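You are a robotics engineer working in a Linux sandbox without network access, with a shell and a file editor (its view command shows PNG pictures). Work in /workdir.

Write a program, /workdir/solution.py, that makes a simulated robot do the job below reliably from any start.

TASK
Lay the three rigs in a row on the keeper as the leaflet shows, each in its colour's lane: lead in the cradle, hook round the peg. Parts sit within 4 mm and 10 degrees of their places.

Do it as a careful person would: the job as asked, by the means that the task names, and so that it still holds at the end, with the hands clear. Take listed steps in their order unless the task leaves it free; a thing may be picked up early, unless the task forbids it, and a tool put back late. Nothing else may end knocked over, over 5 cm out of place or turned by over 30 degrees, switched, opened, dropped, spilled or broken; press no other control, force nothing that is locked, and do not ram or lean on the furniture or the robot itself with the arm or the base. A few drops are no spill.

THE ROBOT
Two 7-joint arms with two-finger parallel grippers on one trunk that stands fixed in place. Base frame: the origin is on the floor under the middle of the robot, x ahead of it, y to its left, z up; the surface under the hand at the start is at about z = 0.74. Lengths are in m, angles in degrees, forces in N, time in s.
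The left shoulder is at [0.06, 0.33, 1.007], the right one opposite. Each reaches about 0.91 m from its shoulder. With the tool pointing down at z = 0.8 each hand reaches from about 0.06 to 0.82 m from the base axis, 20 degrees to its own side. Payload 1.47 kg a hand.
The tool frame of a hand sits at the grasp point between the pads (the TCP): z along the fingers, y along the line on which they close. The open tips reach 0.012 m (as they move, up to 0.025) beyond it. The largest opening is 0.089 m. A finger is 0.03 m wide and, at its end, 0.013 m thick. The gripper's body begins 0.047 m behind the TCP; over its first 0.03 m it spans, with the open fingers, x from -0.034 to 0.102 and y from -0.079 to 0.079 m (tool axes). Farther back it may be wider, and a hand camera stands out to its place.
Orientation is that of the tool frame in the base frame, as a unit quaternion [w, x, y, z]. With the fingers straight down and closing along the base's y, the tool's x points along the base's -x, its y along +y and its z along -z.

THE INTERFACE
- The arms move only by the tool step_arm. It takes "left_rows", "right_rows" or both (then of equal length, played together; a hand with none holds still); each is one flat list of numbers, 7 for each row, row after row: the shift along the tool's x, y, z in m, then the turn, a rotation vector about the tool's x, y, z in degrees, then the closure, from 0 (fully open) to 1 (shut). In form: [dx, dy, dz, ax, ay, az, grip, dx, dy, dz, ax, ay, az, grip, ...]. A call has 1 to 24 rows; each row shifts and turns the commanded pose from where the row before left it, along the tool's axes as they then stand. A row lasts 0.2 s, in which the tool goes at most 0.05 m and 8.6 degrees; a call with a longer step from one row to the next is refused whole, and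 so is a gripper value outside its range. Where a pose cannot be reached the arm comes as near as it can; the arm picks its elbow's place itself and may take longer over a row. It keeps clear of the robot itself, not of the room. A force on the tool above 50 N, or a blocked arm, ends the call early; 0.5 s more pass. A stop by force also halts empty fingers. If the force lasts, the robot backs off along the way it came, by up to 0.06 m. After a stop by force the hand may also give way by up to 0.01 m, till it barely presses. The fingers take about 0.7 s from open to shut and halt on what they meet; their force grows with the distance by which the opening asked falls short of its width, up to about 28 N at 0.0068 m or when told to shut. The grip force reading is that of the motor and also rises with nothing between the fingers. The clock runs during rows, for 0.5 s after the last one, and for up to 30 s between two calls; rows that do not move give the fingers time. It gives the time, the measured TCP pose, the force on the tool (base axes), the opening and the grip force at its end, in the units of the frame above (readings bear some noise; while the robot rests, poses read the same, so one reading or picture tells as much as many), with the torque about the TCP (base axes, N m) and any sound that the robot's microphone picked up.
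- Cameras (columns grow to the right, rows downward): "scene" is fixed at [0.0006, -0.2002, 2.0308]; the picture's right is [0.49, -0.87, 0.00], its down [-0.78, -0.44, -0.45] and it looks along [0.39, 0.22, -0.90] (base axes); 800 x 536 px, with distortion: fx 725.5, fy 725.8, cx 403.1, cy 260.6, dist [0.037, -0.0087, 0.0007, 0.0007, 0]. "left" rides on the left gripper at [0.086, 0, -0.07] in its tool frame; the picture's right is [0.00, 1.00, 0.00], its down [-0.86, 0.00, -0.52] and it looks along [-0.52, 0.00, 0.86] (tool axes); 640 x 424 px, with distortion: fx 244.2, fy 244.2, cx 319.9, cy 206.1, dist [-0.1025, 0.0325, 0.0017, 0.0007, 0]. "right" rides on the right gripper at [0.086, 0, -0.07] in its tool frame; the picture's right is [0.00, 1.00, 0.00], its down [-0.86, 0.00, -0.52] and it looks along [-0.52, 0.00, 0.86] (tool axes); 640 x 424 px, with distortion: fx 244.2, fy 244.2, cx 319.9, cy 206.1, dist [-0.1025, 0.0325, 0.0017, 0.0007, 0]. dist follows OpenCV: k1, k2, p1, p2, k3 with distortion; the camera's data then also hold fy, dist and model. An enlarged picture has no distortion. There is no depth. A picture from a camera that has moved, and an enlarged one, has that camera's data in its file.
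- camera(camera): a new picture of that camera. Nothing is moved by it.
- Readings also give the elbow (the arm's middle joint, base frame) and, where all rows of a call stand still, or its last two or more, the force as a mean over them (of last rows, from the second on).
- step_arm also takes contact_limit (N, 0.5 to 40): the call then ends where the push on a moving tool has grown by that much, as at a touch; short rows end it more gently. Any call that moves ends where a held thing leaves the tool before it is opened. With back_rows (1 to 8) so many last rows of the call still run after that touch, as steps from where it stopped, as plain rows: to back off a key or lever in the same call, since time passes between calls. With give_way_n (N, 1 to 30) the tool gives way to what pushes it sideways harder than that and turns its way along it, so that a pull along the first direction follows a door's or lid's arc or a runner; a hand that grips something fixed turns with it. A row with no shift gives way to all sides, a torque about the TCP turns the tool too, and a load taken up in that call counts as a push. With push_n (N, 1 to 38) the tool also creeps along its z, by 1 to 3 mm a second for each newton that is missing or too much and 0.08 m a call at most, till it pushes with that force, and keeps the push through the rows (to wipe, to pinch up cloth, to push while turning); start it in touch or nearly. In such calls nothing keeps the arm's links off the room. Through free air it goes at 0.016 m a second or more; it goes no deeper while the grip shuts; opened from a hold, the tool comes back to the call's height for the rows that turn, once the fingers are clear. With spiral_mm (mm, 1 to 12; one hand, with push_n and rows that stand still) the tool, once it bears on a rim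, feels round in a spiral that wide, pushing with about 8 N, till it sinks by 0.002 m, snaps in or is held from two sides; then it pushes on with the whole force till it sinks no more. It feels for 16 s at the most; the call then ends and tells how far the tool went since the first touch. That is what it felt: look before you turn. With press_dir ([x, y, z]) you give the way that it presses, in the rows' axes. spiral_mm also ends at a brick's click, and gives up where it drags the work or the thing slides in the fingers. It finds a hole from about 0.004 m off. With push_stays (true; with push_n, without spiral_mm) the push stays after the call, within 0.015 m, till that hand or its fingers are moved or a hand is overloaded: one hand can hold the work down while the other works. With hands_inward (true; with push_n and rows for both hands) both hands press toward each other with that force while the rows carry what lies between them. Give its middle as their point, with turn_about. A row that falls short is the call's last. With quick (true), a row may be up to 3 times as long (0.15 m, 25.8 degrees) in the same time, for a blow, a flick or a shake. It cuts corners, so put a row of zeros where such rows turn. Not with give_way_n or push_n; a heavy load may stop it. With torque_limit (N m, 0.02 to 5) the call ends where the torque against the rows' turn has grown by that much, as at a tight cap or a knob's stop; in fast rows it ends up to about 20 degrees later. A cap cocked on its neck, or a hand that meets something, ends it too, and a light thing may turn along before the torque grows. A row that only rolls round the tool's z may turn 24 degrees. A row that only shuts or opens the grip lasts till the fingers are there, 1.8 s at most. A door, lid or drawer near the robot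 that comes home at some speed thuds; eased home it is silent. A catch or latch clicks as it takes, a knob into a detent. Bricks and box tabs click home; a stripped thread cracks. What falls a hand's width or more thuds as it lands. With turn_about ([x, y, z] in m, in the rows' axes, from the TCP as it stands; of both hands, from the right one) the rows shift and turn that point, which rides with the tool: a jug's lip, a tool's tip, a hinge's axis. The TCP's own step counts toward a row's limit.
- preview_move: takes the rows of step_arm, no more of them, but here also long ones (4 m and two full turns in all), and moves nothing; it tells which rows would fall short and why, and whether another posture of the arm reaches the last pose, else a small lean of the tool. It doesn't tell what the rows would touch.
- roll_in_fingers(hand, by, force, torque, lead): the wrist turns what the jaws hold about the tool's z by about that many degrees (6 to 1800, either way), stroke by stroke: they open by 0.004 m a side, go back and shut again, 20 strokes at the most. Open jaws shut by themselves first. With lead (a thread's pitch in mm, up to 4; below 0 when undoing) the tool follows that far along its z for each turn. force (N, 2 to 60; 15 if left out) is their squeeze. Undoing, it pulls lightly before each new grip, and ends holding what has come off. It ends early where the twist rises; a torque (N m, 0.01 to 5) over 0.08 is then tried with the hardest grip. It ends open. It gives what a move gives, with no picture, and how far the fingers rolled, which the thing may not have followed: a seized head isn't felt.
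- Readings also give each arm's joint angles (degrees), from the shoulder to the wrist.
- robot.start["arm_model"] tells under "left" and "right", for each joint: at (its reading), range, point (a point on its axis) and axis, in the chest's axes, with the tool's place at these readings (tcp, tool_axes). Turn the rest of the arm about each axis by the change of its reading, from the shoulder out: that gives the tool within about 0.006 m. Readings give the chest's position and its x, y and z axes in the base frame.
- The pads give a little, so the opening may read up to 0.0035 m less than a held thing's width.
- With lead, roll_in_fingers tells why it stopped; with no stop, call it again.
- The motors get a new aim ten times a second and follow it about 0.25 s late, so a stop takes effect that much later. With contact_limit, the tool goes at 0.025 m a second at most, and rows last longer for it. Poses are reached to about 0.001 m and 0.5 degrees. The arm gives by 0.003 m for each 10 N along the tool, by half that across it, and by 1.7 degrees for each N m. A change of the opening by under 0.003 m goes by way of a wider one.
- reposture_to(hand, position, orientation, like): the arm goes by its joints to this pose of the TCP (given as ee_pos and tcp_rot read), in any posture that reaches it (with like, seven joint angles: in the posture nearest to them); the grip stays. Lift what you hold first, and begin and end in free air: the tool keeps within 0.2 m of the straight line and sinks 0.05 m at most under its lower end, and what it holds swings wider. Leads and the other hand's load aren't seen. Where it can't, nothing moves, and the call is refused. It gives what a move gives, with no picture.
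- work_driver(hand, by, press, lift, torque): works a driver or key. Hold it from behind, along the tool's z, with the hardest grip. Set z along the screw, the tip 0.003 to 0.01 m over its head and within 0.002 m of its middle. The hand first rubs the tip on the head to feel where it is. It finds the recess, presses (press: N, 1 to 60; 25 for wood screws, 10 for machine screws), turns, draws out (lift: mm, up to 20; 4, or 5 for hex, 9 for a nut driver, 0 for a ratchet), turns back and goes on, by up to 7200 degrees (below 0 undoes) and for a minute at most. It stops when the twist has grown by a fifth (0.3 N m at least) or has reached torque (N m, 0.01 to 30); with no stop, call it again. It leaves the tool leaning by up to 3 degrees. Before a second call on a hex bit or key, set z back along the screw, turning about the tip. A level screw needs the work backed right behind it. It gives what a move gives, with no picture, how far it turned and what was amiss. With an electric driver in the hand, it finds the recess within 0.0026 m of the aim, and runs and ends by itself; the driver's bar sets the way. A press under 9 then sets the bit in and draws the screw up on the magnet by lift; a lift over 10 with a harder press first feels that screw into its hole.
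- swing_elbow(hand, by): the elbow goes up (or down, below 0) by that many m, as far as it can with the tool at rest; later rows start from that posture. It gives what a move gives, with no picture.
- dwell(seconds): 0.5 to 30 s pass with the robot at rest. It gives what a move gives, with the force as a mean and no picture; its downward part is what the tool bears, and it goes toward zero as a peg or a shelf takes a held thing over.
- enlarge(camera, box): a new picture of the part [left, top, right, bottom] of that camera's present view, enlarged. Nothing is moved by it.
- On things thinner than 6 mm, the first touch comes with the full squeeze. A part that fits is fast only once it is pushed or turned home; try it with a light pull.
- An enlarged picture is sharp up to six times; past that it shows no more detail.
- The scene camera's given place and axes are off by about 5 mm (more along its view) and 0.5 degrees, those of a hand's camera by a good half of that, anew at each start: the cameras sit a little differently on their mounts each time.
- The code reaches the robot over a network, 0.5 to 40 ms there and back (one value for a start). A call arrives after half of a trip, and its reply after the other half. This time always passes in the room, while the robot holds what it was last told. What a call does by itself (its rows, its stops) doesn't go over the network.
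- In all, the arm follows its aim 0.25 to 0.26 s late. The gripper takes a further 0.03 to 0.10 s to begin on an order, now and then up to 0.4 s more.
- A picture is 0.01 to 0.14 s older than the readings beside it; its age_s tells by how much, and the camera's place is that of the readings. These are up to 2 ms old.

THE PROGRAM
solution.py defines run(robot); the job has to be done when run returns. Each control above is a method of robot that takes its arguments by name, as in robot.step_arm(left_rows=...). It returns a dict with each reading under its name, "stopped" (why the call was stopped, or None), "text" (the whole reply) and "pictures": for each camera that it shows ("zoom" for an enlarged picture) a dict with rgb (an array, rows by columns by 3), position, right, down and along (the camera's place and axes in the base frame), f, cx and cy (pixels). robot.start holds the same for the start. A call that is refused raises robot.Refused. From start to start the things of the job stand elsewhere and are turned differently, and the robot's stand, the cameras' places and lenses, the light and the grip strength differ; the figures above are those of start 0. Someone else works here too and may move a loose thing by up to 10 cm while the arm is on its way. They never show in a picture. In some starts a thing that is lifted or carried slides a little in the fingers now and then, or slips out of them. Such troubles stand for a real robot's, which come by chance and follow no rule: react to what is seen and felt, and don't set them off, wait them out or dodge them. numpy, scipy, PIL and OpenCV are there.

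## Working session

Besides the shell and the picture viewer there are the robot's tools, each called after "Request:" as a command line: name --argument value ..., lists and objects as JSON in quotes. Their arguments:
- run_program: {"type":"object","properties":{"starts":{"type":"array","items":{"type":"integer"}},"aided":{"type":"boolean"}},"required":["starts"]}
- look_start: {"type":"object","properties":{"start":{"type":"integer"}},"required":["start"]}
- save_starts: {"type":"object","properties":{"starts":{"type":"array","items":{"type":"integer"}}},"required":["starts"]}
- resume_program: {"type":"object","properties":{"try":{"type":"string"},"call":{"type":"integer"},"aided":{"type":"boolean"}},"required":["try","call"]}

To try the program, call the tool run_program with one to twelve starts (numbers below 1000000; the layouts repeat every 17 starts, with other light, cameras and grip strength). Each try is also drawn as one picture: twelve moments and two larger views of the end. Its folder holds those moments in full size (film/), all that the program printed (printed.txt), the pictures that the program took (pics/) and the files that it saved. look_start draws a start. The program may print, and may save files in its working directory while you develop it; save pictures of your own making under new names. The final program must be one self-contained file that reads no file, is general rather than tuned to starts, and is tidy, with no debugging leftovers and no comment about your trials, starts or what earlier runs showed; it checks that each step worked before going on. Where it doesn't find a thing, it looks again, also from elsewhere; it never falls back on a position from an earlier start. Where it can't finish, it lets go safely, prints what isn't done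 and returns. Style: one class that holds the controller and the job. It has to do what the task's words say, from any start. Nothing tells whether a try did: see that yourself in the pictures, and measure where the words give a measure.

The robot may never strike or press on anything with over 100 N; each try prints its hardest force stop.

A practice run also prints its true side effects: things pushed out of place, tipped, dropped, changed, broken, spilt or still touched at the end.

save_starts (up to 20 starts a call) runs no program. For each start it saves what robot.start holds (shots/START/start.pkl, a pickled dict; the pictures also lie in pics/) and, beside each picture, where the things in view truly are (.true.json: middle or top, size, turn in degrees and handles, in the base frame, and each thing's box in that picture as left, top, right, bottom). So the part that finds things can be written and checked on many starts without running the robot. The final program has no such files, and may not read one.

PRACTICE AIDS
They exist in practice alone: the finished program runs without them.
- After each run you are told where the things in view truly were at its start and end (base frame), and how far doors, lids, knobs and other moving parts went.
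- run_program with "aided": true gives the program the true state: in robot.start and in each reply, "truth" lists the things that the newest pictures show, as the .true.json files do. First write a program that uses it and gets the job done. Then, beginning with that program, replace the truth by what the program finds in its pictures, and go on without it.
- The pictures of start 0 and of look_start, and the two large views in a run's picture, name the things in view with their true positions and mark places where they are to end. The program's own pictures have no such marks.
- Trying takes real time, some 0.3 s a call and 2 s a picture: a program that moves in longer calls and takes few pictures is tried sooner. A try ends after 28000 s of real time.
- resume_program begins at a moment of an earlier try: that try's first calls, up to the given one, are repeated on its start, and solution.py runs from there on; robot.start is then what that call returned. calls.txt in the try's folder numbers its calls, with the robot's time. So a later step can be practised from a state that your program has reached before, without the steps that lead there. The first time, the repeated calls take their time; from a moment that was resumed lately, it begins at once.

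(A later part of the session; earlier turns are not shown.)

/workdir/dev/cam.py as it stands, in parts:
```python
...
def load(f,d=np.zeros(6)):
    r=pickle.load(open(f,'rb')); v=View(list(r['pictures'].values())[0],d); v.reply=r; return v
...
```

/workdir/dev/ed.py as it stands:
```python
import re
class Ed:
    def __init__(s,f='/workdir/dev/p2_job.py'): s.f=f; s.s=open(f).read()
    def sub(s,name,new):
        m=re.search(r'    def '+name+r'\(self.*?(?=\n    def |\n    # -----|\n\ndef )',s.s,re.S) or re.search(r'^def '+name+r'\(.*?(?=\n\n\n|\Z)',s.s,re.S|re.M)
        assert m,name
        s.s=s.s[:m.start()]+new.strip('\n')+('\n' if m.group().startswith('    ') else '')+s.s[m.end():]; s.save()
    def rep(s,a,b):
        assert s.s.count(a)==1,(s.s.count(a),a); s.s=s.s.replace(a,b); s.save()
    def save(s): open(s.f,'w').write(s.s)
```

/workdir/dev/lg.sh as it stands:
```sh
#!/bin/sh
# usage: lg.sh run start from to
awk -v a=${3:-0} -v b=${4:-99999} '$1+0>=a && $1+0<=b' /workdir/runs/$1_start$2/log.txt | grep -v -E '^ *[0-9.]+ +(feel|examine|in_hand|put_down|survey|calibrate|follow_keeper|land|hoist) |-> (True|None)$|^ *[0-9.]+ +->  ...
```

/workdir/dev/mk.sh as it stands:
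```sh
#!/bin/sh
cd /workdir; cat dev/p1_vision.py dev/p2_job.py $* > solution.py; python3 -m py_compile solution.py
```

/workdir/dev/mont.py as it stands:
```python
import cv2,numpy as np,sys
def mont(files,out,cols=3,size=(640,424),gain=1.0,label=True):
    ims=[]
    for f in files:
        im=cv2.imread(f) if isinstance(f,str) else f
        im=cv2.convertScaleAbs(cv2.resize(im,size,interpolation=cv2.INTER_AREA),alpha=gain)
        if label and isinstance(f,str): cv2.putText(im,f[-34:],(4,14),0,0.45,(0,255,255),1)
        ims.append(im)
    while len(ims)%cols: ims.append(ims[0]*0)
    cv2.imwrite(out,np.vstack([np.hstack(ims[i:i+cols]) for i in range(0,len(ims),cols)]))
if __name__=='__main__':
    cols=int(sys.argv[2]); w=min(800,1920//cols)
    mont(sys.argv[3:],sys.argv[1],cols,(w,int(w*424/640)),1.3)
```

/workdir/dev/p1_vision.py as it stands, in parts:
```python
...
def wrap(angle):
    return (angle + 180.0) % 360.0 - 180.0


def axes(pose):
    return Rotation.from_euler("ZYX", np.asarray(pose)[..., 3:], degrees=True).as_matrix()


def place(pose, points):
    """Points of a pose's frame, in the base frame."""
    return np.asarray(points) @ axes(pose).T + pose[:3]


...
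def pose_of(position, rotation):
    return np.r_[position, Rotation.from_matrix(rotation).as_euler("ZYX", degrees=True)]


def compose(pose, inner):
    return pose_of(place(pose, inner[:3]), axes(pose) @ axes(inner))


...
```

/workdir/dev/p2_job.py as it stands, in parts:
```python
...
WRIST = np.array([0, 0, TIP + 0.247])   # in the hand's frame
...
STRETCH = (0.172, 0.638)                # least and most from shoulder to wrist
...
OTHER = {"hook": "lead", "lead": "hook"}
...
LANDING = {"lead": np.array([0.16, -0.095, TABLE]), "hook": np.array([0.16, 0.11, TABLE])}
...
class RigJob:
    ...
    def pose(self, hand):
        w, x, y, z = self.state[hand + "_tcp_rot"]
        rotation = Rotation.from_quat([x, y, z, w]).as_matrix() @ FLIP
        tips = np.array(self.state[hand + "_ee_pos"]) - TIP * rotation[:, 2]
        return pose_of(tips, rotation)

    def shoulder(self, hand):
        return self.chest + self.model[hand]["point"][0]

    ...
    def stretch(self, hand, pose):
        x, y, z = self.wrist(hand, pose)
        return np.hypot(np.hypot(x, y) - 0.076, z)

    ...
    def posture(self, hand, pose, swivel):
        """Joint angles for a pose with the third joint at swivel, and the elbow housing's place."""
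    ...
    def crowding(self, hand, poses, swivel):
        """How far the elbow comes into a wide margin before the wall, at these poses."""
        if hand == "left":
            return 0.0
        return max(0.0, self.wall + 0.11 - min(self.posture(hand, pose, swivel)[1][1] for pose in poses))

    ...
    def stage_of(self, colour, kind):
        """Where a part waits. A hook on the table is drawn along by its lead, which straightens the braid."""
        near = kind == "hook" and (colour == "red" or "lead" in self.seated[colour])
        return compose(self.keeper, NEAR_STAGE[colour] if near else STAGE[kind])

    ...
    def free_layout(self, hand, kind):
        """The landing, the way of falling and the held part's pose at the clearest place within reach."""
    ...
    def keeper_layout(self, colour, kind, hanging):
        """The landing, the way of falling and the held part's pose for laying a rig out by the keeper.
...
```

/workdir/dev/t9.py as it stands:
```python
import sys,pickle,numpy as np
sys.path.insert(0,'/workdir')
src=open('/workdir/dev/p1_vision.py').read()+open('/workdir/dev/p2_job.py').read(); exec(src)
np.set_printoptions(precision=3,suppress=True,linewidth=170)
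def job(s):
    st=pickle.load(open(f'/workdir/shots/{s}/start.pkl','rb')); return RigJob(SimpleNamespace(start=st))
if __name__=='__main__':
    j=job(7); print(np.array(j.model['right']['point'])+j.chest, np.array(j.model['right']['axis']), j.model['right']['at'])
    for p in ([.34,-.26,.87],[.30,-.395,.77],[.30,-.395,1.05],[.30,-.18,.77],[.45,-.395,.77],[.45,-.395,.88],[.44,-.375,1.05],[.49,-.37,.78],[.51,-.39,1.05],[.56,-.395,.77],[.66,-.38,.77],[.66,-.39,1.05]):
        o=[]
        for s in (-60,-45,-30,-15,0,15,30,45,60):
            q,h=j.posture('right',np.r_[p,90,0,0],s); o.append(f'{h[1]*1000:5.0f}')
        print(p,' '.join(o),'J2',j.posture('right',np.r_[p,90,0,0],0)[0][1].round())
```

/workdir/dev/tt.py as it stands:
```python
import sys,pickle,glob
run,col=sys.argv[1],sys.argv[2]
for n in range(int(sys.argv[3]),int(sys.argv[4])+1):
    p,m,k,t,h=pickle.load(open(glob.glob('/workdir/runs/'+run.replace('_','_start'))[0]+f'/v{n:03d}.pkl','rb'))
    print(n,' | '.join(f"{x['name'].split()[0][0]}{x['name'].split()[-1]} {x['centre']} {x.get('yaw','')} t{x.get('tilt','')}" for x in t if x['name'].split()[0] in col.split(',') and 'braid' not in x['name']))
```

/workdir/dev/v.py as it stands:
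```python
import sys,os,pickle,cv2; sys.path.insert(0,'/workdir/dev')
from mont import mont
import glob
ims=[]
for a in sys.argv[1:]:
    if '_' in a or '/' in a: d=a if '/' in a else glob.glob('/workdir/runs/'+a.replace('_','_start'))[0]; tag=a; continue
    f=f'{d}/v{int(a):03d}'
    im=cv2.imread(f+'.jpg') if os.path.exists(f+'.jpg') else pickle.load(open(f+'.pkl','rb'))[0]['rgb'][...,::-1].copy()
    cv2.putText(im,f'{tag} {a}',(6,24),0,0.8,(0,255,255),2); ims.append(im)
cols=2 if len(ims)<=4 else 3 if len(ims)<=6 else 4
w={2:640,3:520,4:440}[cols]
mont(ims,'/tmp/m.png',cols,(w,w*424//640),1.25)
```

```bash
cd /workdir/dev; cat > /tmp/a.py <<'E'
import sys; sys.path.insert(0,'/workdir/dev')
from t9 import *
j=job(6); j.wall=-0.2795-0.21
print(j.shoulder('right'))
for p,s0 in (([.3598,-.2681,.8797,90,0,0],-5.7),([.4462,-.3169,.9345,90,0,0],-18.8),([.545,-.375,1.0,90,0,0],-18),([.348,-.26,.875,90,0,0],0),([.30,-.395,.77,90,0,0],0),([.30,-.26,.89,90,0,0],0)):
    print(p,'cr at',s0,round(j.crowding('right',[np.array(p)],s0),3),[ (s,round(j.crowding('right',[np.array(p)],s),3)) for s in (-45,-30,-15,0,15,30,45)], j.posture('right',np.array(p),s0))
E
python3 /tmp/a.py; grep -h " cr 0.0[89]\| cr 0.1" ../runs/0[12]*/log.txt | awk '{print $3,$4,$5,$6,$7,$8,$9,$10,$11,$12,$(NF-2),$NF}' | sort -k12 | tail -40; grep -n "^ *34[3-9]\." ../runs/022_start6/calls.txt | head; sed -n 1,3p ../runs/022_start6/calls.txt
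```

```text
[ 0.06  -0.33   1.007]
[0.3598, -0.2681, 0.8797, 90, 0, 0] cr at -5.7 0.081 [(-45, np.float64(0.188)), (-30, np.float64(0.143)), (-15, np.float64(0.104)), (0, np.float64(0.067)), (15, np.float64(0.029)), (30, 0.0), (45, 0.0)] (array([ 17.502, -28.45 ,  -5.7  , 154.245,  -3.342,  54.128, -75.556]), array([-0.006, -0.461,  1.285]))
[0.4462, -0.3169, 0.9345, 90, 0, 0] cr at -18.8 0.079 [(-45, np.float64(0.129)), (-30, np.float64(0.097)), (-15, np.float64(0.073)), (0, np.float64(0.051)), (15, np.float64(0.029)), (30, np.float64(0.003)), (45, 0.0)] (array([ 22.184, -16.307, -18.8  , 134.136,  -5.905,  61.467, -83.086]), array([ 0.042, -0.458,  1.293]))
[0.545, -0.375, 1.0, 90, 0, 0] cr at -18 0.053 [(-45, np.float64(0.048)), (-30, np.float64(0.051)), (-15, np.float64(0.054)), (0, np.float64(0.056)), (15, np.float64(0.058)), (30, np.float64(0.06)), (45, np.float64(0.063))] (array([ 12.441,   1.706, -18.   , 105.469,   0.559,  72.905, -95.721]), array([ 0.111, -0.433,  1.299]))
[0.348, -0.26, 0.875, 90, 0, 0] cr at 0 0.072 [(-45, np.float64(0.196)), (-30, np.float64(0.15)), (-15, np.float64(0.11)), (0, np.float64(0.072)), (15, np.float64(0.031)), (30, 0.0), (45, 0.0)] (array([ 13.688, -30.164,   0.   , 156.389,   0.005,  53.77 , -76.317]), array([-0.015, -0.451,  1.287]))
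[0.3, -0.395, 0.77, 90, 0, 0] cr at 0 0.029 [(-45, np.float64(0.111)), (-30, np.float64(0.081)), (-15, np.float64(0.054)), (0, np.float64(0.029)), (15, np.float64(0.002)), (30, 0.0), (45, 0.0)] (array([ -15.144,  -23.627,    0.   ,  172.858,    0.004,   30.764, -105.147]), array([-0.033, -0.409,  1.296]))
[0.3, -0.26, 0.89, 90, 0, 0] cr at 0 0.093 [(-45, np.float64(0.245)), (-30, np.float64(0.195)), (-15, np.float64(0.145)), (0, np.float64(0.093)), (15, np.float64(0.035)), (30, 0.0), (45, 0.0)] (array([ 16.293, -43.751,   0.   , 161.882,   0.005,  61.865, -73.711]), array([-0.07 , -0.472,  1.255]))
right None [0.4947 -0.3798 0.7841 96.9 0.4 -0.8] off [-0.2 20.5 0.080
right the arm was blocked (f [0.3598 -0.2681 0.8797 90.3 -5.7 0.082
right None [0.3592 -0.2665 0.8847 90.3 1.1 0.5] off [-0.5 -5.5 0.083
right None [0.5126 -0.3649 0.7847 72.2 1.5 -2.2] off [0.1 23.7 0.083
right None [0.3454 -0.2636 0.8762 89.8 0.4 0.4] off [-0.2 -8.0 0.095
1 3.0 s reposture_to
2 5.3 s reposture_to
3 6.3 s step_arm
```

```bash
cd /workdir; awk '$2>=315 && $2<=350' runs/022_start6/calls.txt | tr '\n' ';'; echo; grep -h " cr " runs/0[12]*/log.txt | awk '{print $(NF-2), $NF}' | awk '$2>0.062' | wc -l; grep -n "follow right None" runs/022_start*/log.txt | awk '$NF>0.062' | cut -c1-200 | sed -E 's/ +/ /g' | head -30
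```

```text
226 315.3 s step_arm;227 317.3 s step_arm;228 319.7 s step_arm;229 320.5 s reposture_to;230 325.3 s step_arm;231 329.1 s step_arm;232 333.0 s step_arm;233 334.0 s step_arm;234 334.0 s enlarge;235 337.5 s step_arm;236 338.9 s reposture_to;237 340.1 s reposture_to;238 341.5 s reposture_to;239 344.6 s step_arm;240 348.3 s step_arm;
98
runs/022_start10/log.txt:106: 239.9 follow right None [0.4182 -0.3702 0.8204 90.6 0.2 0.0] off [ 0.3 -0.7 0.6] F [-0.6, -0.4, 0.9] w 0.0889 J3 -16.3 cr 0.064
runs/022_start10/log.txt:113: 242.3 follow right None [0.4185 -0.3659 0.8838 90.6 0.1 0.1] off [ 0.1 -0.9 -0.2] F [-0.4, 0.2, -0.9] w 0.0889 J3 -14.7 cr 0.069
runs/022_start10/log.txt:141: 309.6 follow right None [0.4178 -0.3706 0.8217 90.4 -0.1 0.2] off [-0.1 -1.1 1.9] F [0.8, -0.6, 0.3] w 0.0886 J3 -15.3 cr 0.063
runs/022_start10/log.txt:146: 312.1 follow right None [0.4183 -0.3656 0.8837 90.5 -0.1 0.2] off [ 0.9 -0.9 -0.3] F [0.5, 0.1, 0.2] w 0.0886 J3 -13.7 cr 0.067
runs/022_start10/log.txt:571:1321.1 follow right None [0.4167 -0.3709 0.8204 90.4 0.2 -0.3] off [-1.2 -1.4 0.6] F [-0.6, -0.4, -0.5] w 0.0888 J3 -16.2 cr 0.064
runs/022_start10/log.txt:575:1323.7 follow right None [0.4170 -0.3657 0.8829 90.4 0.0 0.0] off [ 0.3 -0.6 -1.1] F [-1.2, -0.7, -1.2] w 0.0888 J3 -14.7 cr 0.069
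runs/022_start6/log.txt:17: 71.9 follow right None [0.5019 -0.3850 1.0494 89.7 -0.0 -0.2] off [ 0.2 -0.5 -1.5] F [-0.1, 0.2, -0.8] w 0.0141 J3 -17.6 cr 0.064
runs/022_start6/log.txt:139: 344.6 follow right None [0.4462 -0.3169 0.9345 89.7 -0.3 0.2] off [-0.2 1.1 -0.3] F [0.5, -0.3, 0.6] w 0.0135 J3 -18.8 cr 0.079
runs/022_start6/log.txt:143: 350.4 follow right None [0.3596 -0.2683 0.7943 90.3 1.0 0.5] off [-0.2 -0.2 0.3] F [-0.9, -0.4, 0.6] w 0.0135 J3 -6.7 cr 0.064
runs/022_start6/log.txt:145: 356.6 follow right None [0.3597 -0.2673 0.7991 90.3 1.0 0.5] off [ 0.4 -0.3 -0.3] F [-0.7, -0.1, 0.7] w 0.0206 J3 -6.5 cr 0.065
runs/022_start6/log.txt:149: 358.2 follow right None [0.3592 -0.2665 0.8847 90.3 1.1 0.5] off [-0.5 0.8 0.7] F [-0.5, 0.2, 0.5] w 0.0884 J3 -5.5 cr 0.083
runs/022_start6/log.txt:168: 436.9 follow right None [0.5020 -0.3419 0.7637 89.7 0.1 -0.2] off [-0.2 0.2 0.1] F [-0.2, -0.4, -0.5] w 0.0184 J3 10.7 cr 0.066
runs/022_start6/log.txt:170: 440.8 follow right None [0.5026 -0.3433 0.7449 89.7 0.6 -0.4] off [-0.2 -0.1 -0.1] F [-0.1, 0.1, -0.3] w 0.0184 J3 9.9 cr 0.069
runs/022_start6/log.txt:273: 698.3 follow right None [0.3524 -0.3668 0.8007 89.7 -0.6 0.1] off [ 0.3 1.2 -0.7] F [0.1, -0.7, -0.9] w 0.0185 J3 -15.3 cr 0.070
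runs/022_start6/log.txt:354: 890.6 follow right None [0.4706 -0.2924 0.9372 89.4 -0.1 0.1] off [-0. -0. -0.1] F [-0.2, 0.6, 0.2] w 0.0141 J3 -19.4 cr 0.070
runs/022_start6/log.txt:370: 928.9 follow right None [0.4062 -0.3703 0.8012 89.6 -0.2 -0.3] off [-0.8 -0.6 -0.9] F [-0.3, -0.1, -0.9] w 0.0184 J3 -15.1 cr 0.064
runs/022_start6/log.txt:407:1018.0 follow right None [0.2688 -0.2054 0.8177 89.6 -0.0 -0.2] off [ 0.7 0.2 -0.9] F [-1.1, -0.5, -0.6] w 0.0882 J3 16.8 cr 0.063
runs/022_start6/log.txt:411:1021.1 follow right None [0.2696 -0.2049 0.8853 89.6 -0.0 -0.2] off [0.8 0.6 1.3] F [-0.3, 0.0, 0.3] w 0.0882 J3 13.9 cr 0.078
runs/022_start8/log.txt:37: 118.6 follow right None [0.3967 -0.3695 0.8023 89.8 0.0 0.0] off [-1.5 0.5 0.7] F [-0.3, -0.6, -0.5] w 0.0185 J3 -17.6 cr 0.065
runs/022_start8/log.txt:638:1598.0 follow right None [0.4277 -0.3666 0.8840 89.8 0.1 0.2] off [ 0.3 -0.9 0. ] F [-0.4, -0.2, -0.3] w 0.0884 J3 -14.9 cr 0.067
runs/022_start8/log.txt:648:1622.6 follow right None [0.4077 -0.3836 0.8196 90.2 -0.1 -0.1] off [-0.4 1.2 -0.2] F [0.1, -0.8, 0.4] w 0.0884 J3 -16.0 cr 0.063
```

```bash
cd /workdir; python3 dev/v.py 022_6 64 65 71 022_10 68 69 75 022_8 254 263 022_10 11 13 148 150; W=200 dev/lg.sh 022 6 527 540 | head; W=200 dev/lg.sh 022 10 548 563 | head -8; W=200 dev/lg.sh 022 8 1293 1320 | head -12
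```

```text
535 fit [62, 63] yellow lead [.5168 -.3809 .7591 124.2 -30.3 -18.4] m1.80 w1.00 TRUE [ .516 -.378 .763] 149 t90
552 fit [66, 67] yellow lead [.6516 -.3259 .7596 281.0 50.5 -31.2] m0.94 w1.00 TRUE [ .652 -.325 .763] 94 t90
562 fit [68, 69] yellow lead [.6513 -.3222 .7588 274.1 -40.5 -15.5] m1.25 w1.00 TRUE [ .652 -.325 .763] 94 t90
562 -> False
1293 seat_lead blue
1300 fit [253, 254] blue lead [.6123 -.3708 .7483 70.1 1.5 3.6] m0.19 w1.00 TRUE [ .613 -.368 .748] 71 t120
1300 pick right blue lead [.6123 -.3708 .7483 70.1 1.5 3.6] .003
1304 fol touch [.6133 -.3710 .7582 70.0 1.0 3.5] off [ 1.1 -0.2 12.8] F [0.9, 0.7, 2.2] w .0269 J3 -12.8 cr .035
1309 drag right lead [.6123 -.3708 .7483 70.1 1.5 3.6] [-.7464 .6655 0. ]
1309 rub right lead [.6123 -.3708 .7483 70.1 1.5 3.6] [-.0224 0.02 0. ] 7.13169780865948
1313 fol touch [.6180 -.3765 .7552 70.0 0.0 0.0] off [ 0.1 -0.7 2.9] F [-0.3, 0.3, 0.2] w .0001 J3 -12.0 cr .038
1318 fol None [.5946 -.3558 .7972 70.0 -0.0 -0.2] off [-2.2 1.9 -3.1] F [-1.0, 1.4, -0.6] w .0001 J3 -12.4 cr .035
1318 -> None None
1318 -> False
1318 seat_lead blue
```

View /tmp/m.png

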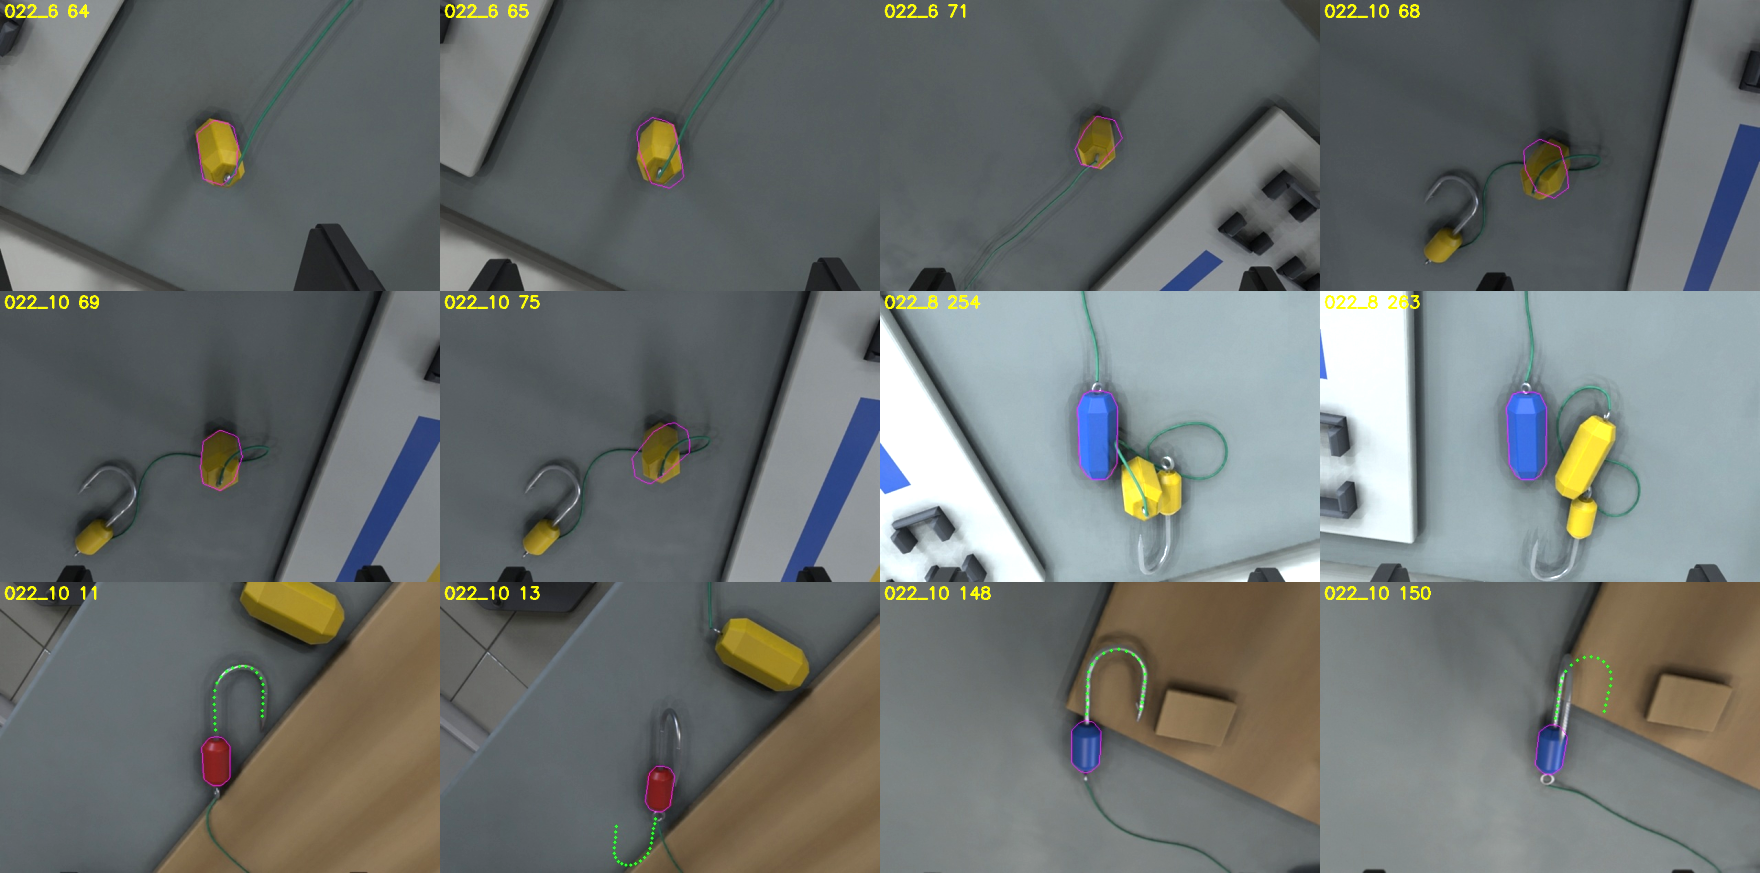

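```bash
cd /workdir; W=200 dev/lg.sh 022 6 444 535; python3 dev/tt.py 022_6 yellow 57 66; grep -c "TRUE.* t90" runs/0[12]*/log.txt | grep -v ":0"
```

```text
444 fol None [.5017 -.3424 .7900 89.7 0.5 -0.5] off [-0.6 0.5 0. ] F [-0.7, 0.8, 0.6] w .0251 J3 11.1 cr .062
444 seat_lead yellow
451 fit [55, 56] yellow lead [.5024 -.3433 .7472 269.9 -1.9 -1.8] m0.23 w1.00 TRUE [ .503 -0.34 .748] 90 t60
451 pick right yellow lead [.5024 -.3433 .7472 89.9 1.9 1.8] .003
457 -> [.0002 .0000 .0030 0.0 0.7 0.0] None
459 fit [57] yellow lead [.5013 -.3426 .7873 88.4 -1.6 5.8] m0.25 w1.00 TRUE [ .502 -0.34 .788] 90 t60
460 RING 58 60 TRUE [ .502 -0.34 .788] 90 t60
460 shift right yellow lead [.0002 .0000 .0030 0.0 0.7 0.0] [.5022 -.3411 .7476 39.6 0.0 0.0]
469 fol touch [.5021 -.3406 .7448 39.4 -0.7 0.2] off [-0. 0.6 12.3] F [0.2, -0.2, 0.2] w .0186 J3 2.5 cr .058
473 fetch yellow hook
481 fit [59, 60] yellow hook [.5002 -.1841 .7482 114.7 -9.5 -11.5] m0.63 w0.09 TRUE [ .4997 -.1846 .745 ] 130 t166
481 fit [59, 60] yellow hook [.4999 -.1851 .7459 129.1 -0.1 168.5] m0.20 w0.82 TRUE [ .4997 -.1846 .745 ] 130 t166
481 pick right yellow hook [.4999 -.1851 .7459 129.1 -0.1 168.5] .004
488 fol touch [.4984 -.1869 .7428 129.1 -0.2 7.3] off [-1.1 -1.5 0.9] F [0.2, 0.4, 0.2] w .0224 J3 -4.3 cr .000
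490 -> [.0006 .0000 .0032 0.0 0.1 161.1] None
490 layout keep yellow hook [.5021 -.3407 .7481 39.4 0.0 60.0] way 99 [ .517 -.406 0.74 ] [.5234 -.1613 .7466 84.6 0.0 0.0]
504 follow_keeper
505 keeper 61 [.3542 -.2796 .7516 -0.5 0.0 0.0] [2.1 1.5 2.6] [-0.03 -0.26 0.55] 0.28 [0.36, -0.28, .753]
505 -> .
505 layout keep yellow hook [.5021 -.3407 .7481 39.4 0.0 60.0] way 99 [ .517 -.406 0.74 ] [.5234 -.1613 .7466 84.6 0.0 0.0]
522 fol touch [.5236 -.1614 .7433 84.6 -0.1 4.9] off [ 0.5 0.4 11.9] F [0.2, -0.7, -0.6] w .0133 J3 9.2 cr .007
526 seat_lead yellow
535 fit [62, 63] yellow lead [.5168 -.3809 .7591 124.2 -30.3 -18.4] m1.80 w1.00 TRUE [ .516 -.378 .763] 149 t90
57 yhook [0.485, -0.181, 0.745] -50.0 t166 | yweight [0.502, -0.34, 0.788] -90.0 t60
58 yhook [0.485, -0.181, 0.745] -50.0 t166 | yweight [0.502, -0.34, 0.788] -90.0 t60
59 yhook [0.485, -0.181, 0.745] -50.0 t166 | yweight [0.504, -0.339, 0.749] -140.0 t60
60 yhook [0.485, -0.181, 0.745] -50.0 t166 | yweight [0.504, -0.339, 0.749] -140.0 t60
61 yhook [0.508, -0.373, 1.051] -91.0 t159 | yweight [0.51, -0.432, 0.827] -104.0 t96
62 yhook [0.517, -0.147, 0.745] -94.0 t166 | yweight [0.516, -0.378, 0.763] -31.0 t90
63 yhook [0.517, -0.147, 0.745] -94.0 t166 | yweight [0.516, -0.378, 0.763] -31.0 t90
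64 yhook [0.517, -0.147, 0.745] -94.0 t166 | yweight [0.516, -0.378, 0.763] -31.0 t90
65 yhook [0.517, -0.147, 0.745] -94.0 t166 | yweight [0.516, -0.378, 0.763] -31.0 t90
66 yhook [0.517, -0.147, 0.745] -94.0 t166 | yweight [0.516, -0.378, 0.763] -31.0 t90
runs/010_start5/log.txt:9
runs/011_start0/log.txt:12
runs/011_start16/log.txt:6
runs/011_start5/log.txt:12
runs/011_start7/log.txt:12
runs/012_start14/log.txt:7
runs/016_start5/log.txt:1
runs/016_start7/log.txt:1
runs/019_start2/log.txt:14
runs/022_start10/log.txt:9
runs/022_start6/log.txt:8
runs/022_start8/log.txt:24
```

```bash
cd /workdir/dev; cat > /tmp/e3.py <<'E'
import sys; sys.path.insert(0,'/workdir/dev')
from ed import Ed
e=Ed()
e.rep('''TOPPLE = {"hook": [(0.220, 0.14)], "lead": [(0.05, 0.255), (0.12, 0.19)]}  # run and height of that eye''',
'''TOPPLE = {"hook": [(0.11, 0.19), (0.235, 0.125)], "lead": [(0.05, 0.255), (0.12, 0.19)]}  # that eye's run, height''')
e.sub('leaned','''
    def leaned(self, hand, pose):
        """The pose with the hand leaning as far as the wall and the reach need, and the lean for the reach."""
        too_near = np.clip(self.wall + WRIST_GAP - place(pose, WRIST)[1], 0, 0.1)
        upright = Rotation.from_rotvec([-too_near / WRIST[2], 0, 0])
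        heading = np.radians(self.heading(hand, pose))
        axis = np.array([np.sin(heading), -np.cos(heading), 0]) * np.sign(self.stretch(hand, pose) - STRETCH[0])
        for lean in range(0, 41):
            turn = Rotation.from_rotvec(lean * axis, degrees=True) * upright
            result = pose_of(pose[:3], turn.as_matrix() @ axes(pose))
            if STRETCH[0] <= self.stretch(hand, result) <= STRETCH[1]:
                break
        return result, lean
''')
e.rep('''CAMERA_REACH = 0.115 ''','''WRIST_GAP = 0.089                       # least distance from the wrist's middle to the wall
CAMERA_REACH = 0.115 ''')
e.rep('''            target = compose(self.leaned(hand, np.r_[point, yaw, 0, 0])[0], np.r_[-eye, 0, 0, 0])
''','''            target = self.leaned(hand, compose(np.r_[point, yaw, 0, 0], np.r_[-eye, 0, 0, 0]))[0]
''')
e.rep('''    def keeper_layout(self, colour, kind, hanging):''','''    def keeper_layout(self, colour, kind, held, hanging):''')
e.rep('''        return place(self.keeper, LANDING[OTHER[kind]]) - 0.03 * way, way, self.stage_of(colour, kind)
''','''        # A hook held back to front hangs its rig beyond the hand, which needs room by the wall.
        landing = LANDING[OTHER[kind]] + [0, 0.04 * (kind == "hook" and held[3] != 0), 0]
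        return place(self.keeper, landing) - 0.03 * way, way, self.stage_of(colour, kind)
''')
e.rep('''        landing, way, spot = self.free_layout(hand, kind) if aside else self.keeper_layout(colour, kind, hanging)
''','''        landing, way, spot = (self.free_layout(hand, kind) if aside
                              else self.keeper_layout(colour, kind, held, hanging))
''')
e.rep('''self.keeper_layout(colour, kind, hanging)
        if carried''','''self.keeper_layout(colour, kind, held, hanging)
        if carried''')
e.rep('''failures < 4 and abs(wrap(at["lead"][5])) < 45
''','''failures < 4 and (np.abs(at["lead"][4:]) < [25, 45]).all()
''')
E
python3 /tmp/e3.py; awk 'length>120' p2_job.py; cd ..; python3 dev/v.py 021_3 9 57 58 61 62; ls runs/019_start3 | head -3; python3 dev/sm.py 021 3 | cut -c1-1500; python3 dev/sm.py 019 3 | cut -c1-1000
```

```text
calls.txt
film
film.png
3: cal-right |25 survey:r |38 fetch:rh cal-left rub MISS(v13) |75 fetch:rh rub MISS(v15) |98 fetch:rl SIDE(v17) shift SLIP |122 survey:r |134 fetch:rl SIDE(v21) shift SLIP |160 survey:r |170 fetch:rh aside LEFT |255 fetch:rh |318 lead:r ring60/t60 shift |350 fetch:rh |403 lead:r ring0/t0 ok[91 t0] |443 hook:r shift |475 hook:r roll_over |492 hook:r ok[88 t0] ok[91 t0] |543 survey:y ON:56yes |555 fetch:bh aside |607 survey:y |613 fetch:yh |674 lead:y rub MISS(v65) |704 lead:y shift SLIP |727 survey:y |735 lead:y STOP:the arm was blocked; t rub MISS(v67) |764 lead:y ring0/t0 ok[91 t0] |802 hook:y ok[89 t0] ok[89 t0] ok[91 t0] |861 survey:b ONLY(lead) |894 survey:b ONLY(lead) |910 fetch:bl EXAM-NONE(v108) |924 survey:b ONLY(lead) |957 fetch:bl EXAM-NONE(v122) |971 survey:b ONLY(lead) |1003 fetch:bl EXAM-NONE(v136) |1017 survey:b ONLY(lead) |1048 fetch:bl EXAM-NONE(v150) |1064 survey:b ONLY(lead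) |1096 fetch:bl EXAM-NONE(v164) |1110 survey:b ONLY(lead) |1142 fetch:bl EXAM-NONE(v178) |1156 survey:b ONLY(lead) |1189 fetch:bl EXAM-NONE(v192) |1203 survey:b ONLY(lead) |1235 fetch:bl EXAM-NONE(v206) |1250 survey:b ONLY(lead) |1282 fetch:bl EXAM-NONE(v220) |1296 survey:b if self.state['clock'] > CAP: raise TimeoutError TimeoutError END 1301
3: cal-right |25 survey:r |33 fetch:rh cal-left rub MISS(v12) |68 fetch:rh MISS(v14) |86 fetch:rh EXAM-NONE(v18) |103 survey:r ONLY(lead) |128 fetch:rl EXAM-NONE(v18) |139 survey:y |149 fetch:yh |202 lead:y ring0/t180 BAD(v38)[88 t144] |239 nudge:yl ok[89 t120] |253 hook:y BAD(v49)[83 t19] BAD(v49)[83 t19] |300 nudge:yh BAD(v52)[85 t16] |315 nudge:yh ok[89 t0] |328 survey:b |341 lead:b ring0/t0 BAD(v66)[91 t0] |386 lead:b EXAM-NONE(v71) |397 survey:b STOP:the arm was blocked; t ONLY(hook) |415 fetch:bh rub MISS(v79) |445 survey:b STOP:the arm was blocked; t |454 nudge:bl ok[91 t0] |473 hook:b SIDE(v86) shift |506 hook:b roll_over |522 hook:b roll_over |543 hook:b ok[90 t0] ok[91 t0] BAD(v97)[91 t0] BAD(v102)[-144 t14] ok[87 t120] ok[91 t0] ok[91 t0] ok[90 t0] |651 survey:r ONLY(hook) |669 fetch:rh EXAM-NONE(v121) |681 survey:r |689 fetch:rh IndexError: index 709 is out of bounds for axis 1 with size 700 END 705
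```

```bash
cd /workdir; cat dev/z.py; cat > dev/raw.py <<'E'
# raw views side by side: raw.py out run n [n ...]
import sys,pickle,cv2,numpy as np
ims=[]
run=sys.argv[1]
for a in sys.argv[2:]:
    if '_' in a: run=a; continue
    r,s=run.split('_')
    p=pickle.load(open(f'/workdir/runs/{r}_start{s}/v{int(a):03d}.pkl','rb'))[0]['rgb'][...,::-1]
    p=cv2.resize(p,(900,int(900*p.shape[0]/p.shape[1])),interpolation=cv2.INTER_CUBIC)[:596]
    p=np.pad(p,((0,596-p.shape[0]),(0,0),(0,0))).copy()
    cv2.putText(p,f'{run} {a}',(5,20),0,0.6,(0,255,255),2); ims.append(p)
if len(ims)%2: ims.append(np.zeros_like(ims[0]))
cv2.imwrite('/tmp/m.png',np.vstack([np.hstack(ims[i:i+2]) for i in range(0,len(ims),2)]))
E
python3 dev/raw.py 021_3 56 58 61 63
```

```text
# zoom: z.py run n cx cy half [n cx cy half ...]  (fractions of the picture width/height)
import sys,pickle,glob,cv2; from mont import mont
ims=[]; a=sys.argv[1:]
while a:
    if '_' in a[0]: d=glob.glob('/workdir/runs/'+a.pop(0).replace('_','_start'))[0]
    n,cx,cy,h=int(a[0]),*map(float,a[1:4]); a=a[4:]
    im=pickle.load(open(f'{d}/v{n:03d}.pkl','rb'))[0]['rgb'][...,::-1].copy(); H,W=im.shape[:2]
    k=250/(h*W); M=__import__('numpy').array([[k,0,250-k*cx*W],[0,k,250-k*cy*H]]); im=cv2.warpAffine(im,M,(500,500),flags=cv2.INTER_CUBIC)
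    cv2.putText(im,str(n),(6,24),0,0.8,(0,255,255),2); ims.append(im)
mont(ims,'/tmp/m.png',min(3,len(ims)),(500,500),1.25)
```

View /tmp/m.png

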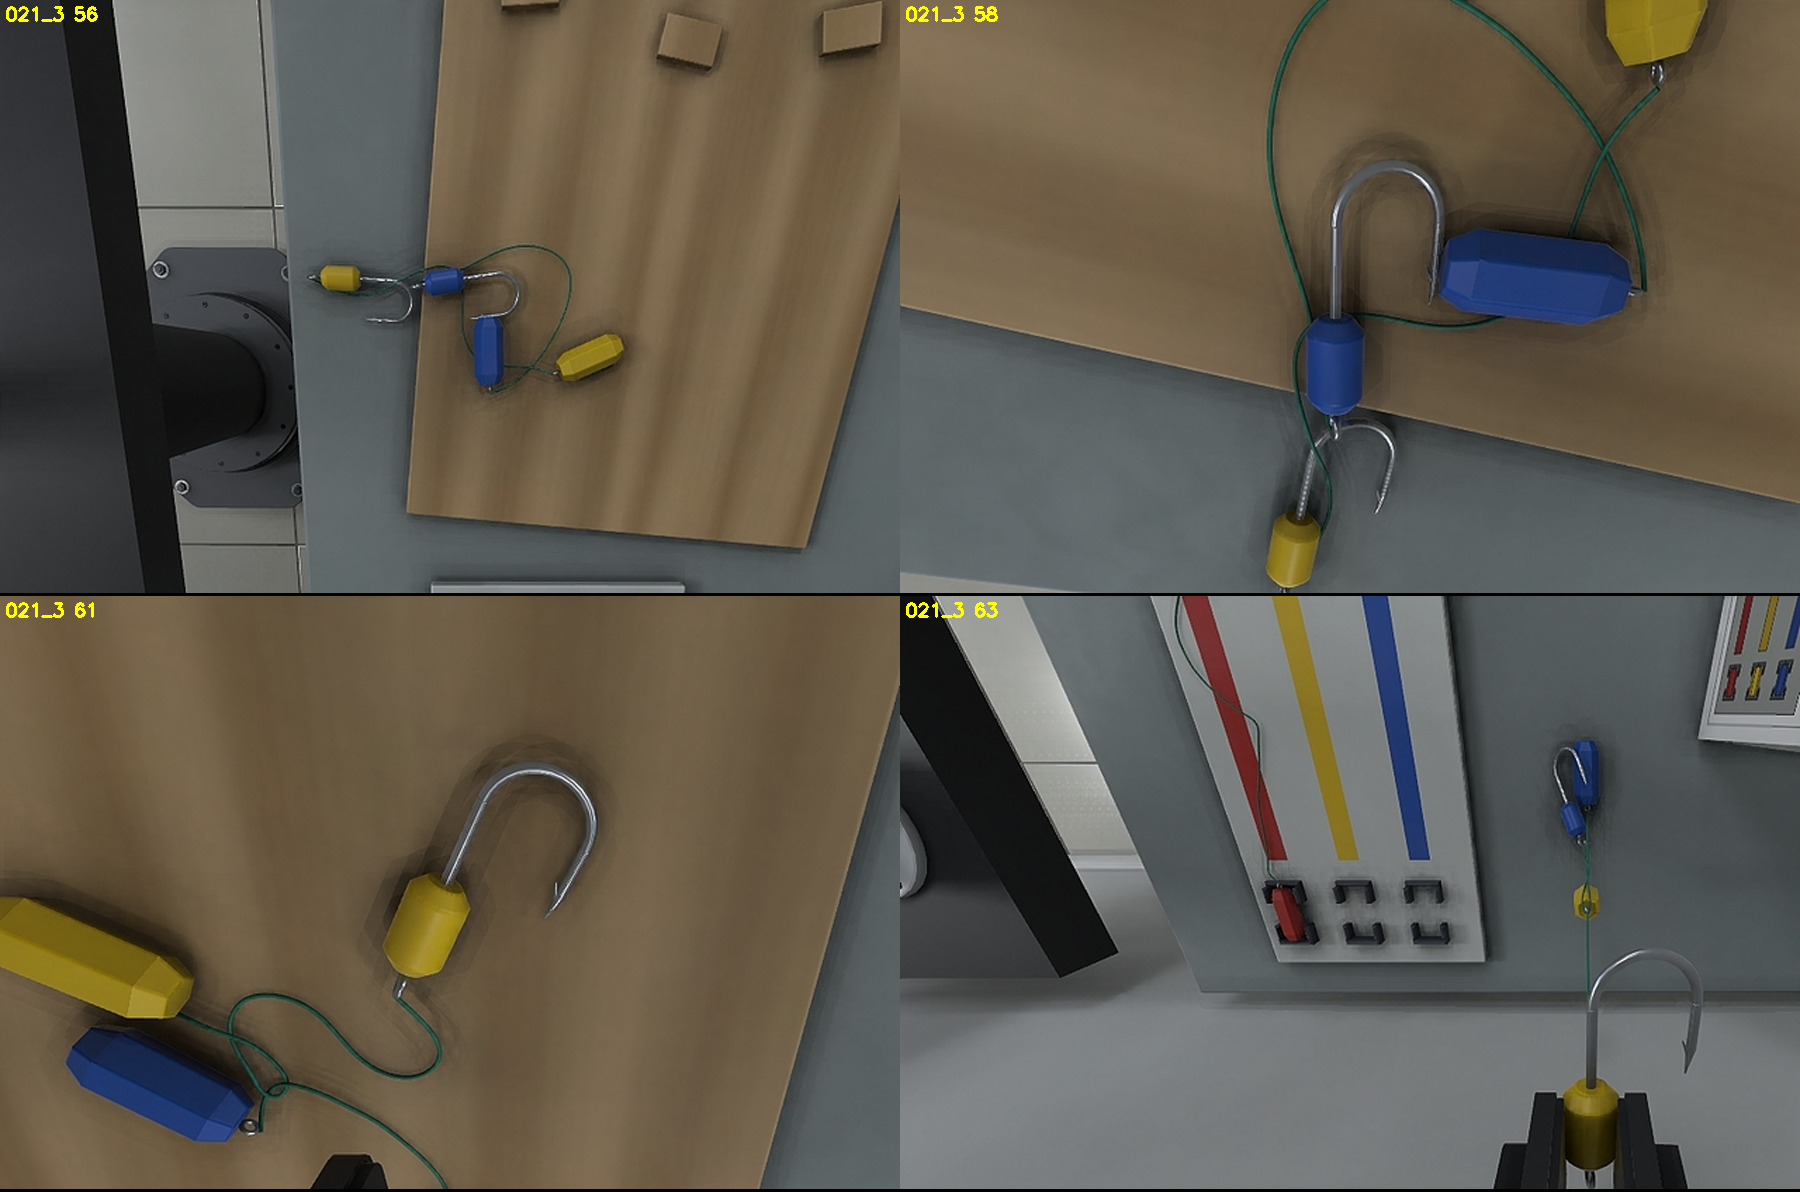

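```bash
cd /workdir; dev/mk.sh dev/p3_debug.py; python3 -c "import solution"
```

```text
(no output)
```

Request:
run_program --starts '[25,20,14,17]' --aided true

```text
start 25: the program ran to its end; ended at 1702 s after 1365 calls; force stops 0; side effects: none; picture: runs/023_start25/film.png
truly, at the start (base frame, m): red beaded hook middle [0.467, 0.138, 0.754], turned 157.0 degrees; red lead weight middle [0.547, 0.087, 0.757], turned -61.0 degrees; yellow beaded hook middle [0.632, 0.215, 0.745], turned 125.0 degrees; yellow lead weight middle [0.479, 0.2, 0.757], turned -168.0 degrees; blue beaded hook middle [0.385, 0.203, 0.754], turned 77.0 degrees; blue lead weight middle [0.449, 0.069, 0.757], turned 4.0 degrees; rig parts board middle [0.47, 0.101, 0.747], turned -83.0 degrees; red rig braid middle [0.501, 0.112, 0.75]; blue rig braid middle [0.423, 0.15, 0.75]; rig keeper middle [0.46, -0.28, 0.753], turned -90.0 degrees; yellow rig braid middle [0.565, 0.216, 0.748]; rig leaflet middle [0.842, -0.146, 0.873], turned -96.0 degrees
truly, at the end (base frame, m): red beaded hook middle [0.407, -0.164, 0.759], turned -91.0 degrees; red lead weight middle [0.399, -0.397, 0.76], turned -90.0 degrees; yellow beaded hook middle [0.462, -0.164, 0.759], turned -91.0 degrees; yellow lead weight middle [0.453, -0.396, 0.76], turned -92.0 degrees; blue beaded hook middle [0.603, -0.357, 0.745], turned 144.0 degrees; blue lead weight middle [0.606, -0.333, 0.749], turned -96.0 degrees; yellow rig braid middle [0.454, -0.278, 0.753]; rig keeper middle [0.46, -0.28, 0.753], turned -90.0 degrees; red rig braid middle [0.402, -0.284, 0.753]; blue rig braid middle [0.599, -0.309, 0.743]; rig leaflet middle [0.842, -0.146, 0.873], turned -96.0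 degrees
EXCEPTION
t 1701.5 pics 326 {'red': ['hook', 'lead'], 'yellow': ['hook', 'lead'], 'blue': []}

start 20: the program ran to its end; ended at 1328 s after 1014 calls; force stops 0; side effects: none; picture: runs/023_start20/film.png
truly, at the start (base frame, m): red beaded hook middle [0.622, 0.248, 0.753], turned -145.0 degrees; red lead weight middle [0.668, 0.096, 0.748], turned -60.0 degrees; yellow beaded hook middle [0.328, 0.077, 0.745], turned -132.0 degrees; yellow lead weight middle [0.467, 0.038, 0.757], turned 24.0 degrees; blue beaded hook middle [0.392, 0.073, 0.754], turned -169.0 degrees; blue lead weight middle [0.407, 0.037, 0.758], turned 93.0 degrees; rig keeper middle [0.46, -0.28, 0.753], turned -90.0 degrees; blue rig braid middle [0.421, 0.071, 0.751]; yellow rig braid middle [0.375, 0.064, 0.748]; rig parts board middle [0.506, 0.083, 0.747], turned -95.0 degrees; red rig braid middle [0.628, 0.176, 0.75]; rig leaflet middle [0.834, -0.081, 0.873], turned -96.0 degrees
truly, at the end (base frame, m): red beaded hook middle [0.408, -0.164, 0.759], turned -90.0 degrees; red lead weight middle [0.398, -0.397, 0.76], turned -90.0 degrees; yellow beaded hook middle [0.463, -0.165, 0.759], turned -89.0 degrees; yellow lead weight middle [0.454, -0.397, 0.76], turned -90.0 degrees; blue beaded hook middle [0.517, -0.164, 0.759], turned -89.0 degrees; blue lead weight middle [0.509, -0.398, 0.76], turned -90.0 degrees
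t 1328.0 pics 199 {'red': ['hook', 'lead'], 'yellow': ['hook', 'lead'], 'blue': ['hook', 'lead']}

start 14: the program ran to its end; ended at 740 s after 517 calls; force stops 0; side effects: none; picture: runs/023_start14/film.png
truly, at the start (base frame, m): red beaded hook middle [0.77, -0.038, 0.745], turned -97.0 degrees; red lead weight middle [0.706, -0.073, 0.757], turned 99.0 degrees; yellow beaded hook middle [0.546, 0.086, 0.754], turned 20.0 degrees; yellow lead weight middle [0.462, -0.081, 0.757], turned -85.0 degrees; blue beaded hook middle [0.502, 0.235, 0.745], turned -58.0 degrees; blue lead weight middle [0.399, 0.141, 0.748], turned -107.0 degrees; blue rig braid middle [0.459, 0.175, 0.744]; rig keeper middle [0.56, -0.33, 0.753], turned -90.0 degrees; yellow rig braid middle [0.511, 0.026, 0.753]; rig parts board middle [0.576, 0.021, 0.747], turned -89.0 degrees; red rig braid middle [0.707, -0.055, 0.748]
truly, at the end (base frame, m): red beaded hook middle [0.508, -0.214, 0.759], turned -90.0 degrees; red lead weight middle [0.498, -0.448, 0.76], turned -90.0 degrees; yellow beaded hook middle [0.562, -0.214, 0.759], turned -90.0 degrees; yellow lead weight middle [0.553, -0.447, 0.76], turned -90.0 degrees; blue beaded hook middle [0.617, -0.214, 0.759], turned -91.0 degrees; blue lead weight middle [0.609, -0.447, 0.76], turned -90.0 degrees
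t 739.8 pics 93 {'red': ['hook', 'lead'], 'yellow': ['hook', 'lead'], 'blue': ['hook', 'lead']}

start 17: the program ran to its end; ended at 1140 s after 814 calls; force stops 0; side effects: none; picture: runs/023_start17/film.png
truly, at the start (base frame, m): red beaded hook middle [0.518, 0.141, 0.754], turned 152.0 degrees; red lead weight middle [0.601, 0.083, 0.757], turned 146.0 degrees; yellow beaded hook middle [0.383, 0.306, 0.745], turned 51.0 degrees; yellow lead weight middle [0.532, 0.302, 0.748], turned 0.0 degrees; blue beaded hook middle [0.408, 0.132, 0.754], turned 141.0 degrees; blue lead weight middle [0.456, 0.037, 0.757], turned 64.0 degrees; rig keeper middle [0.51, -0.28, 0.753], turned -90.0 degrees; rig parts board middle [0.52, 0.075, 0.747], turned -90.0 degrees; blue rig braid middle [0.45, 0.097, 0.75]; red rig braid middle [0.557, 0.109, 0.75]; yellow rig braid middle [0.471, 0.315, 0.741]; rig leaflet middle [0.801, -0.089, 0.873], turned -85.0 degrees
truly, at the end (base frame, m): red beaded hook middle [0.457, -0.164, 0.759], turned -88.0 degrees; red lead weight middle [0.448, -0.397, 0.76], turned -91.0 degrees; yellow beaded hook middle [0.512, -0.164, 0.759], turned -92.0 degrees; yellow lead weight middle [0.503, -0.397, 0.76], turned -90.0 degrees; blue beaded hook middle [0.568, -0.164, 0.759], turned -89.0 degrees; blue lead weight middle [0.559, -0.397, 0.76], turned -91.0 degrees
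t 1139.6 pics 137 {'red': ['hook', 'lead'], 'yellow': ['hook', 'lead'], 'blue': ['hook', 'lead']}
```

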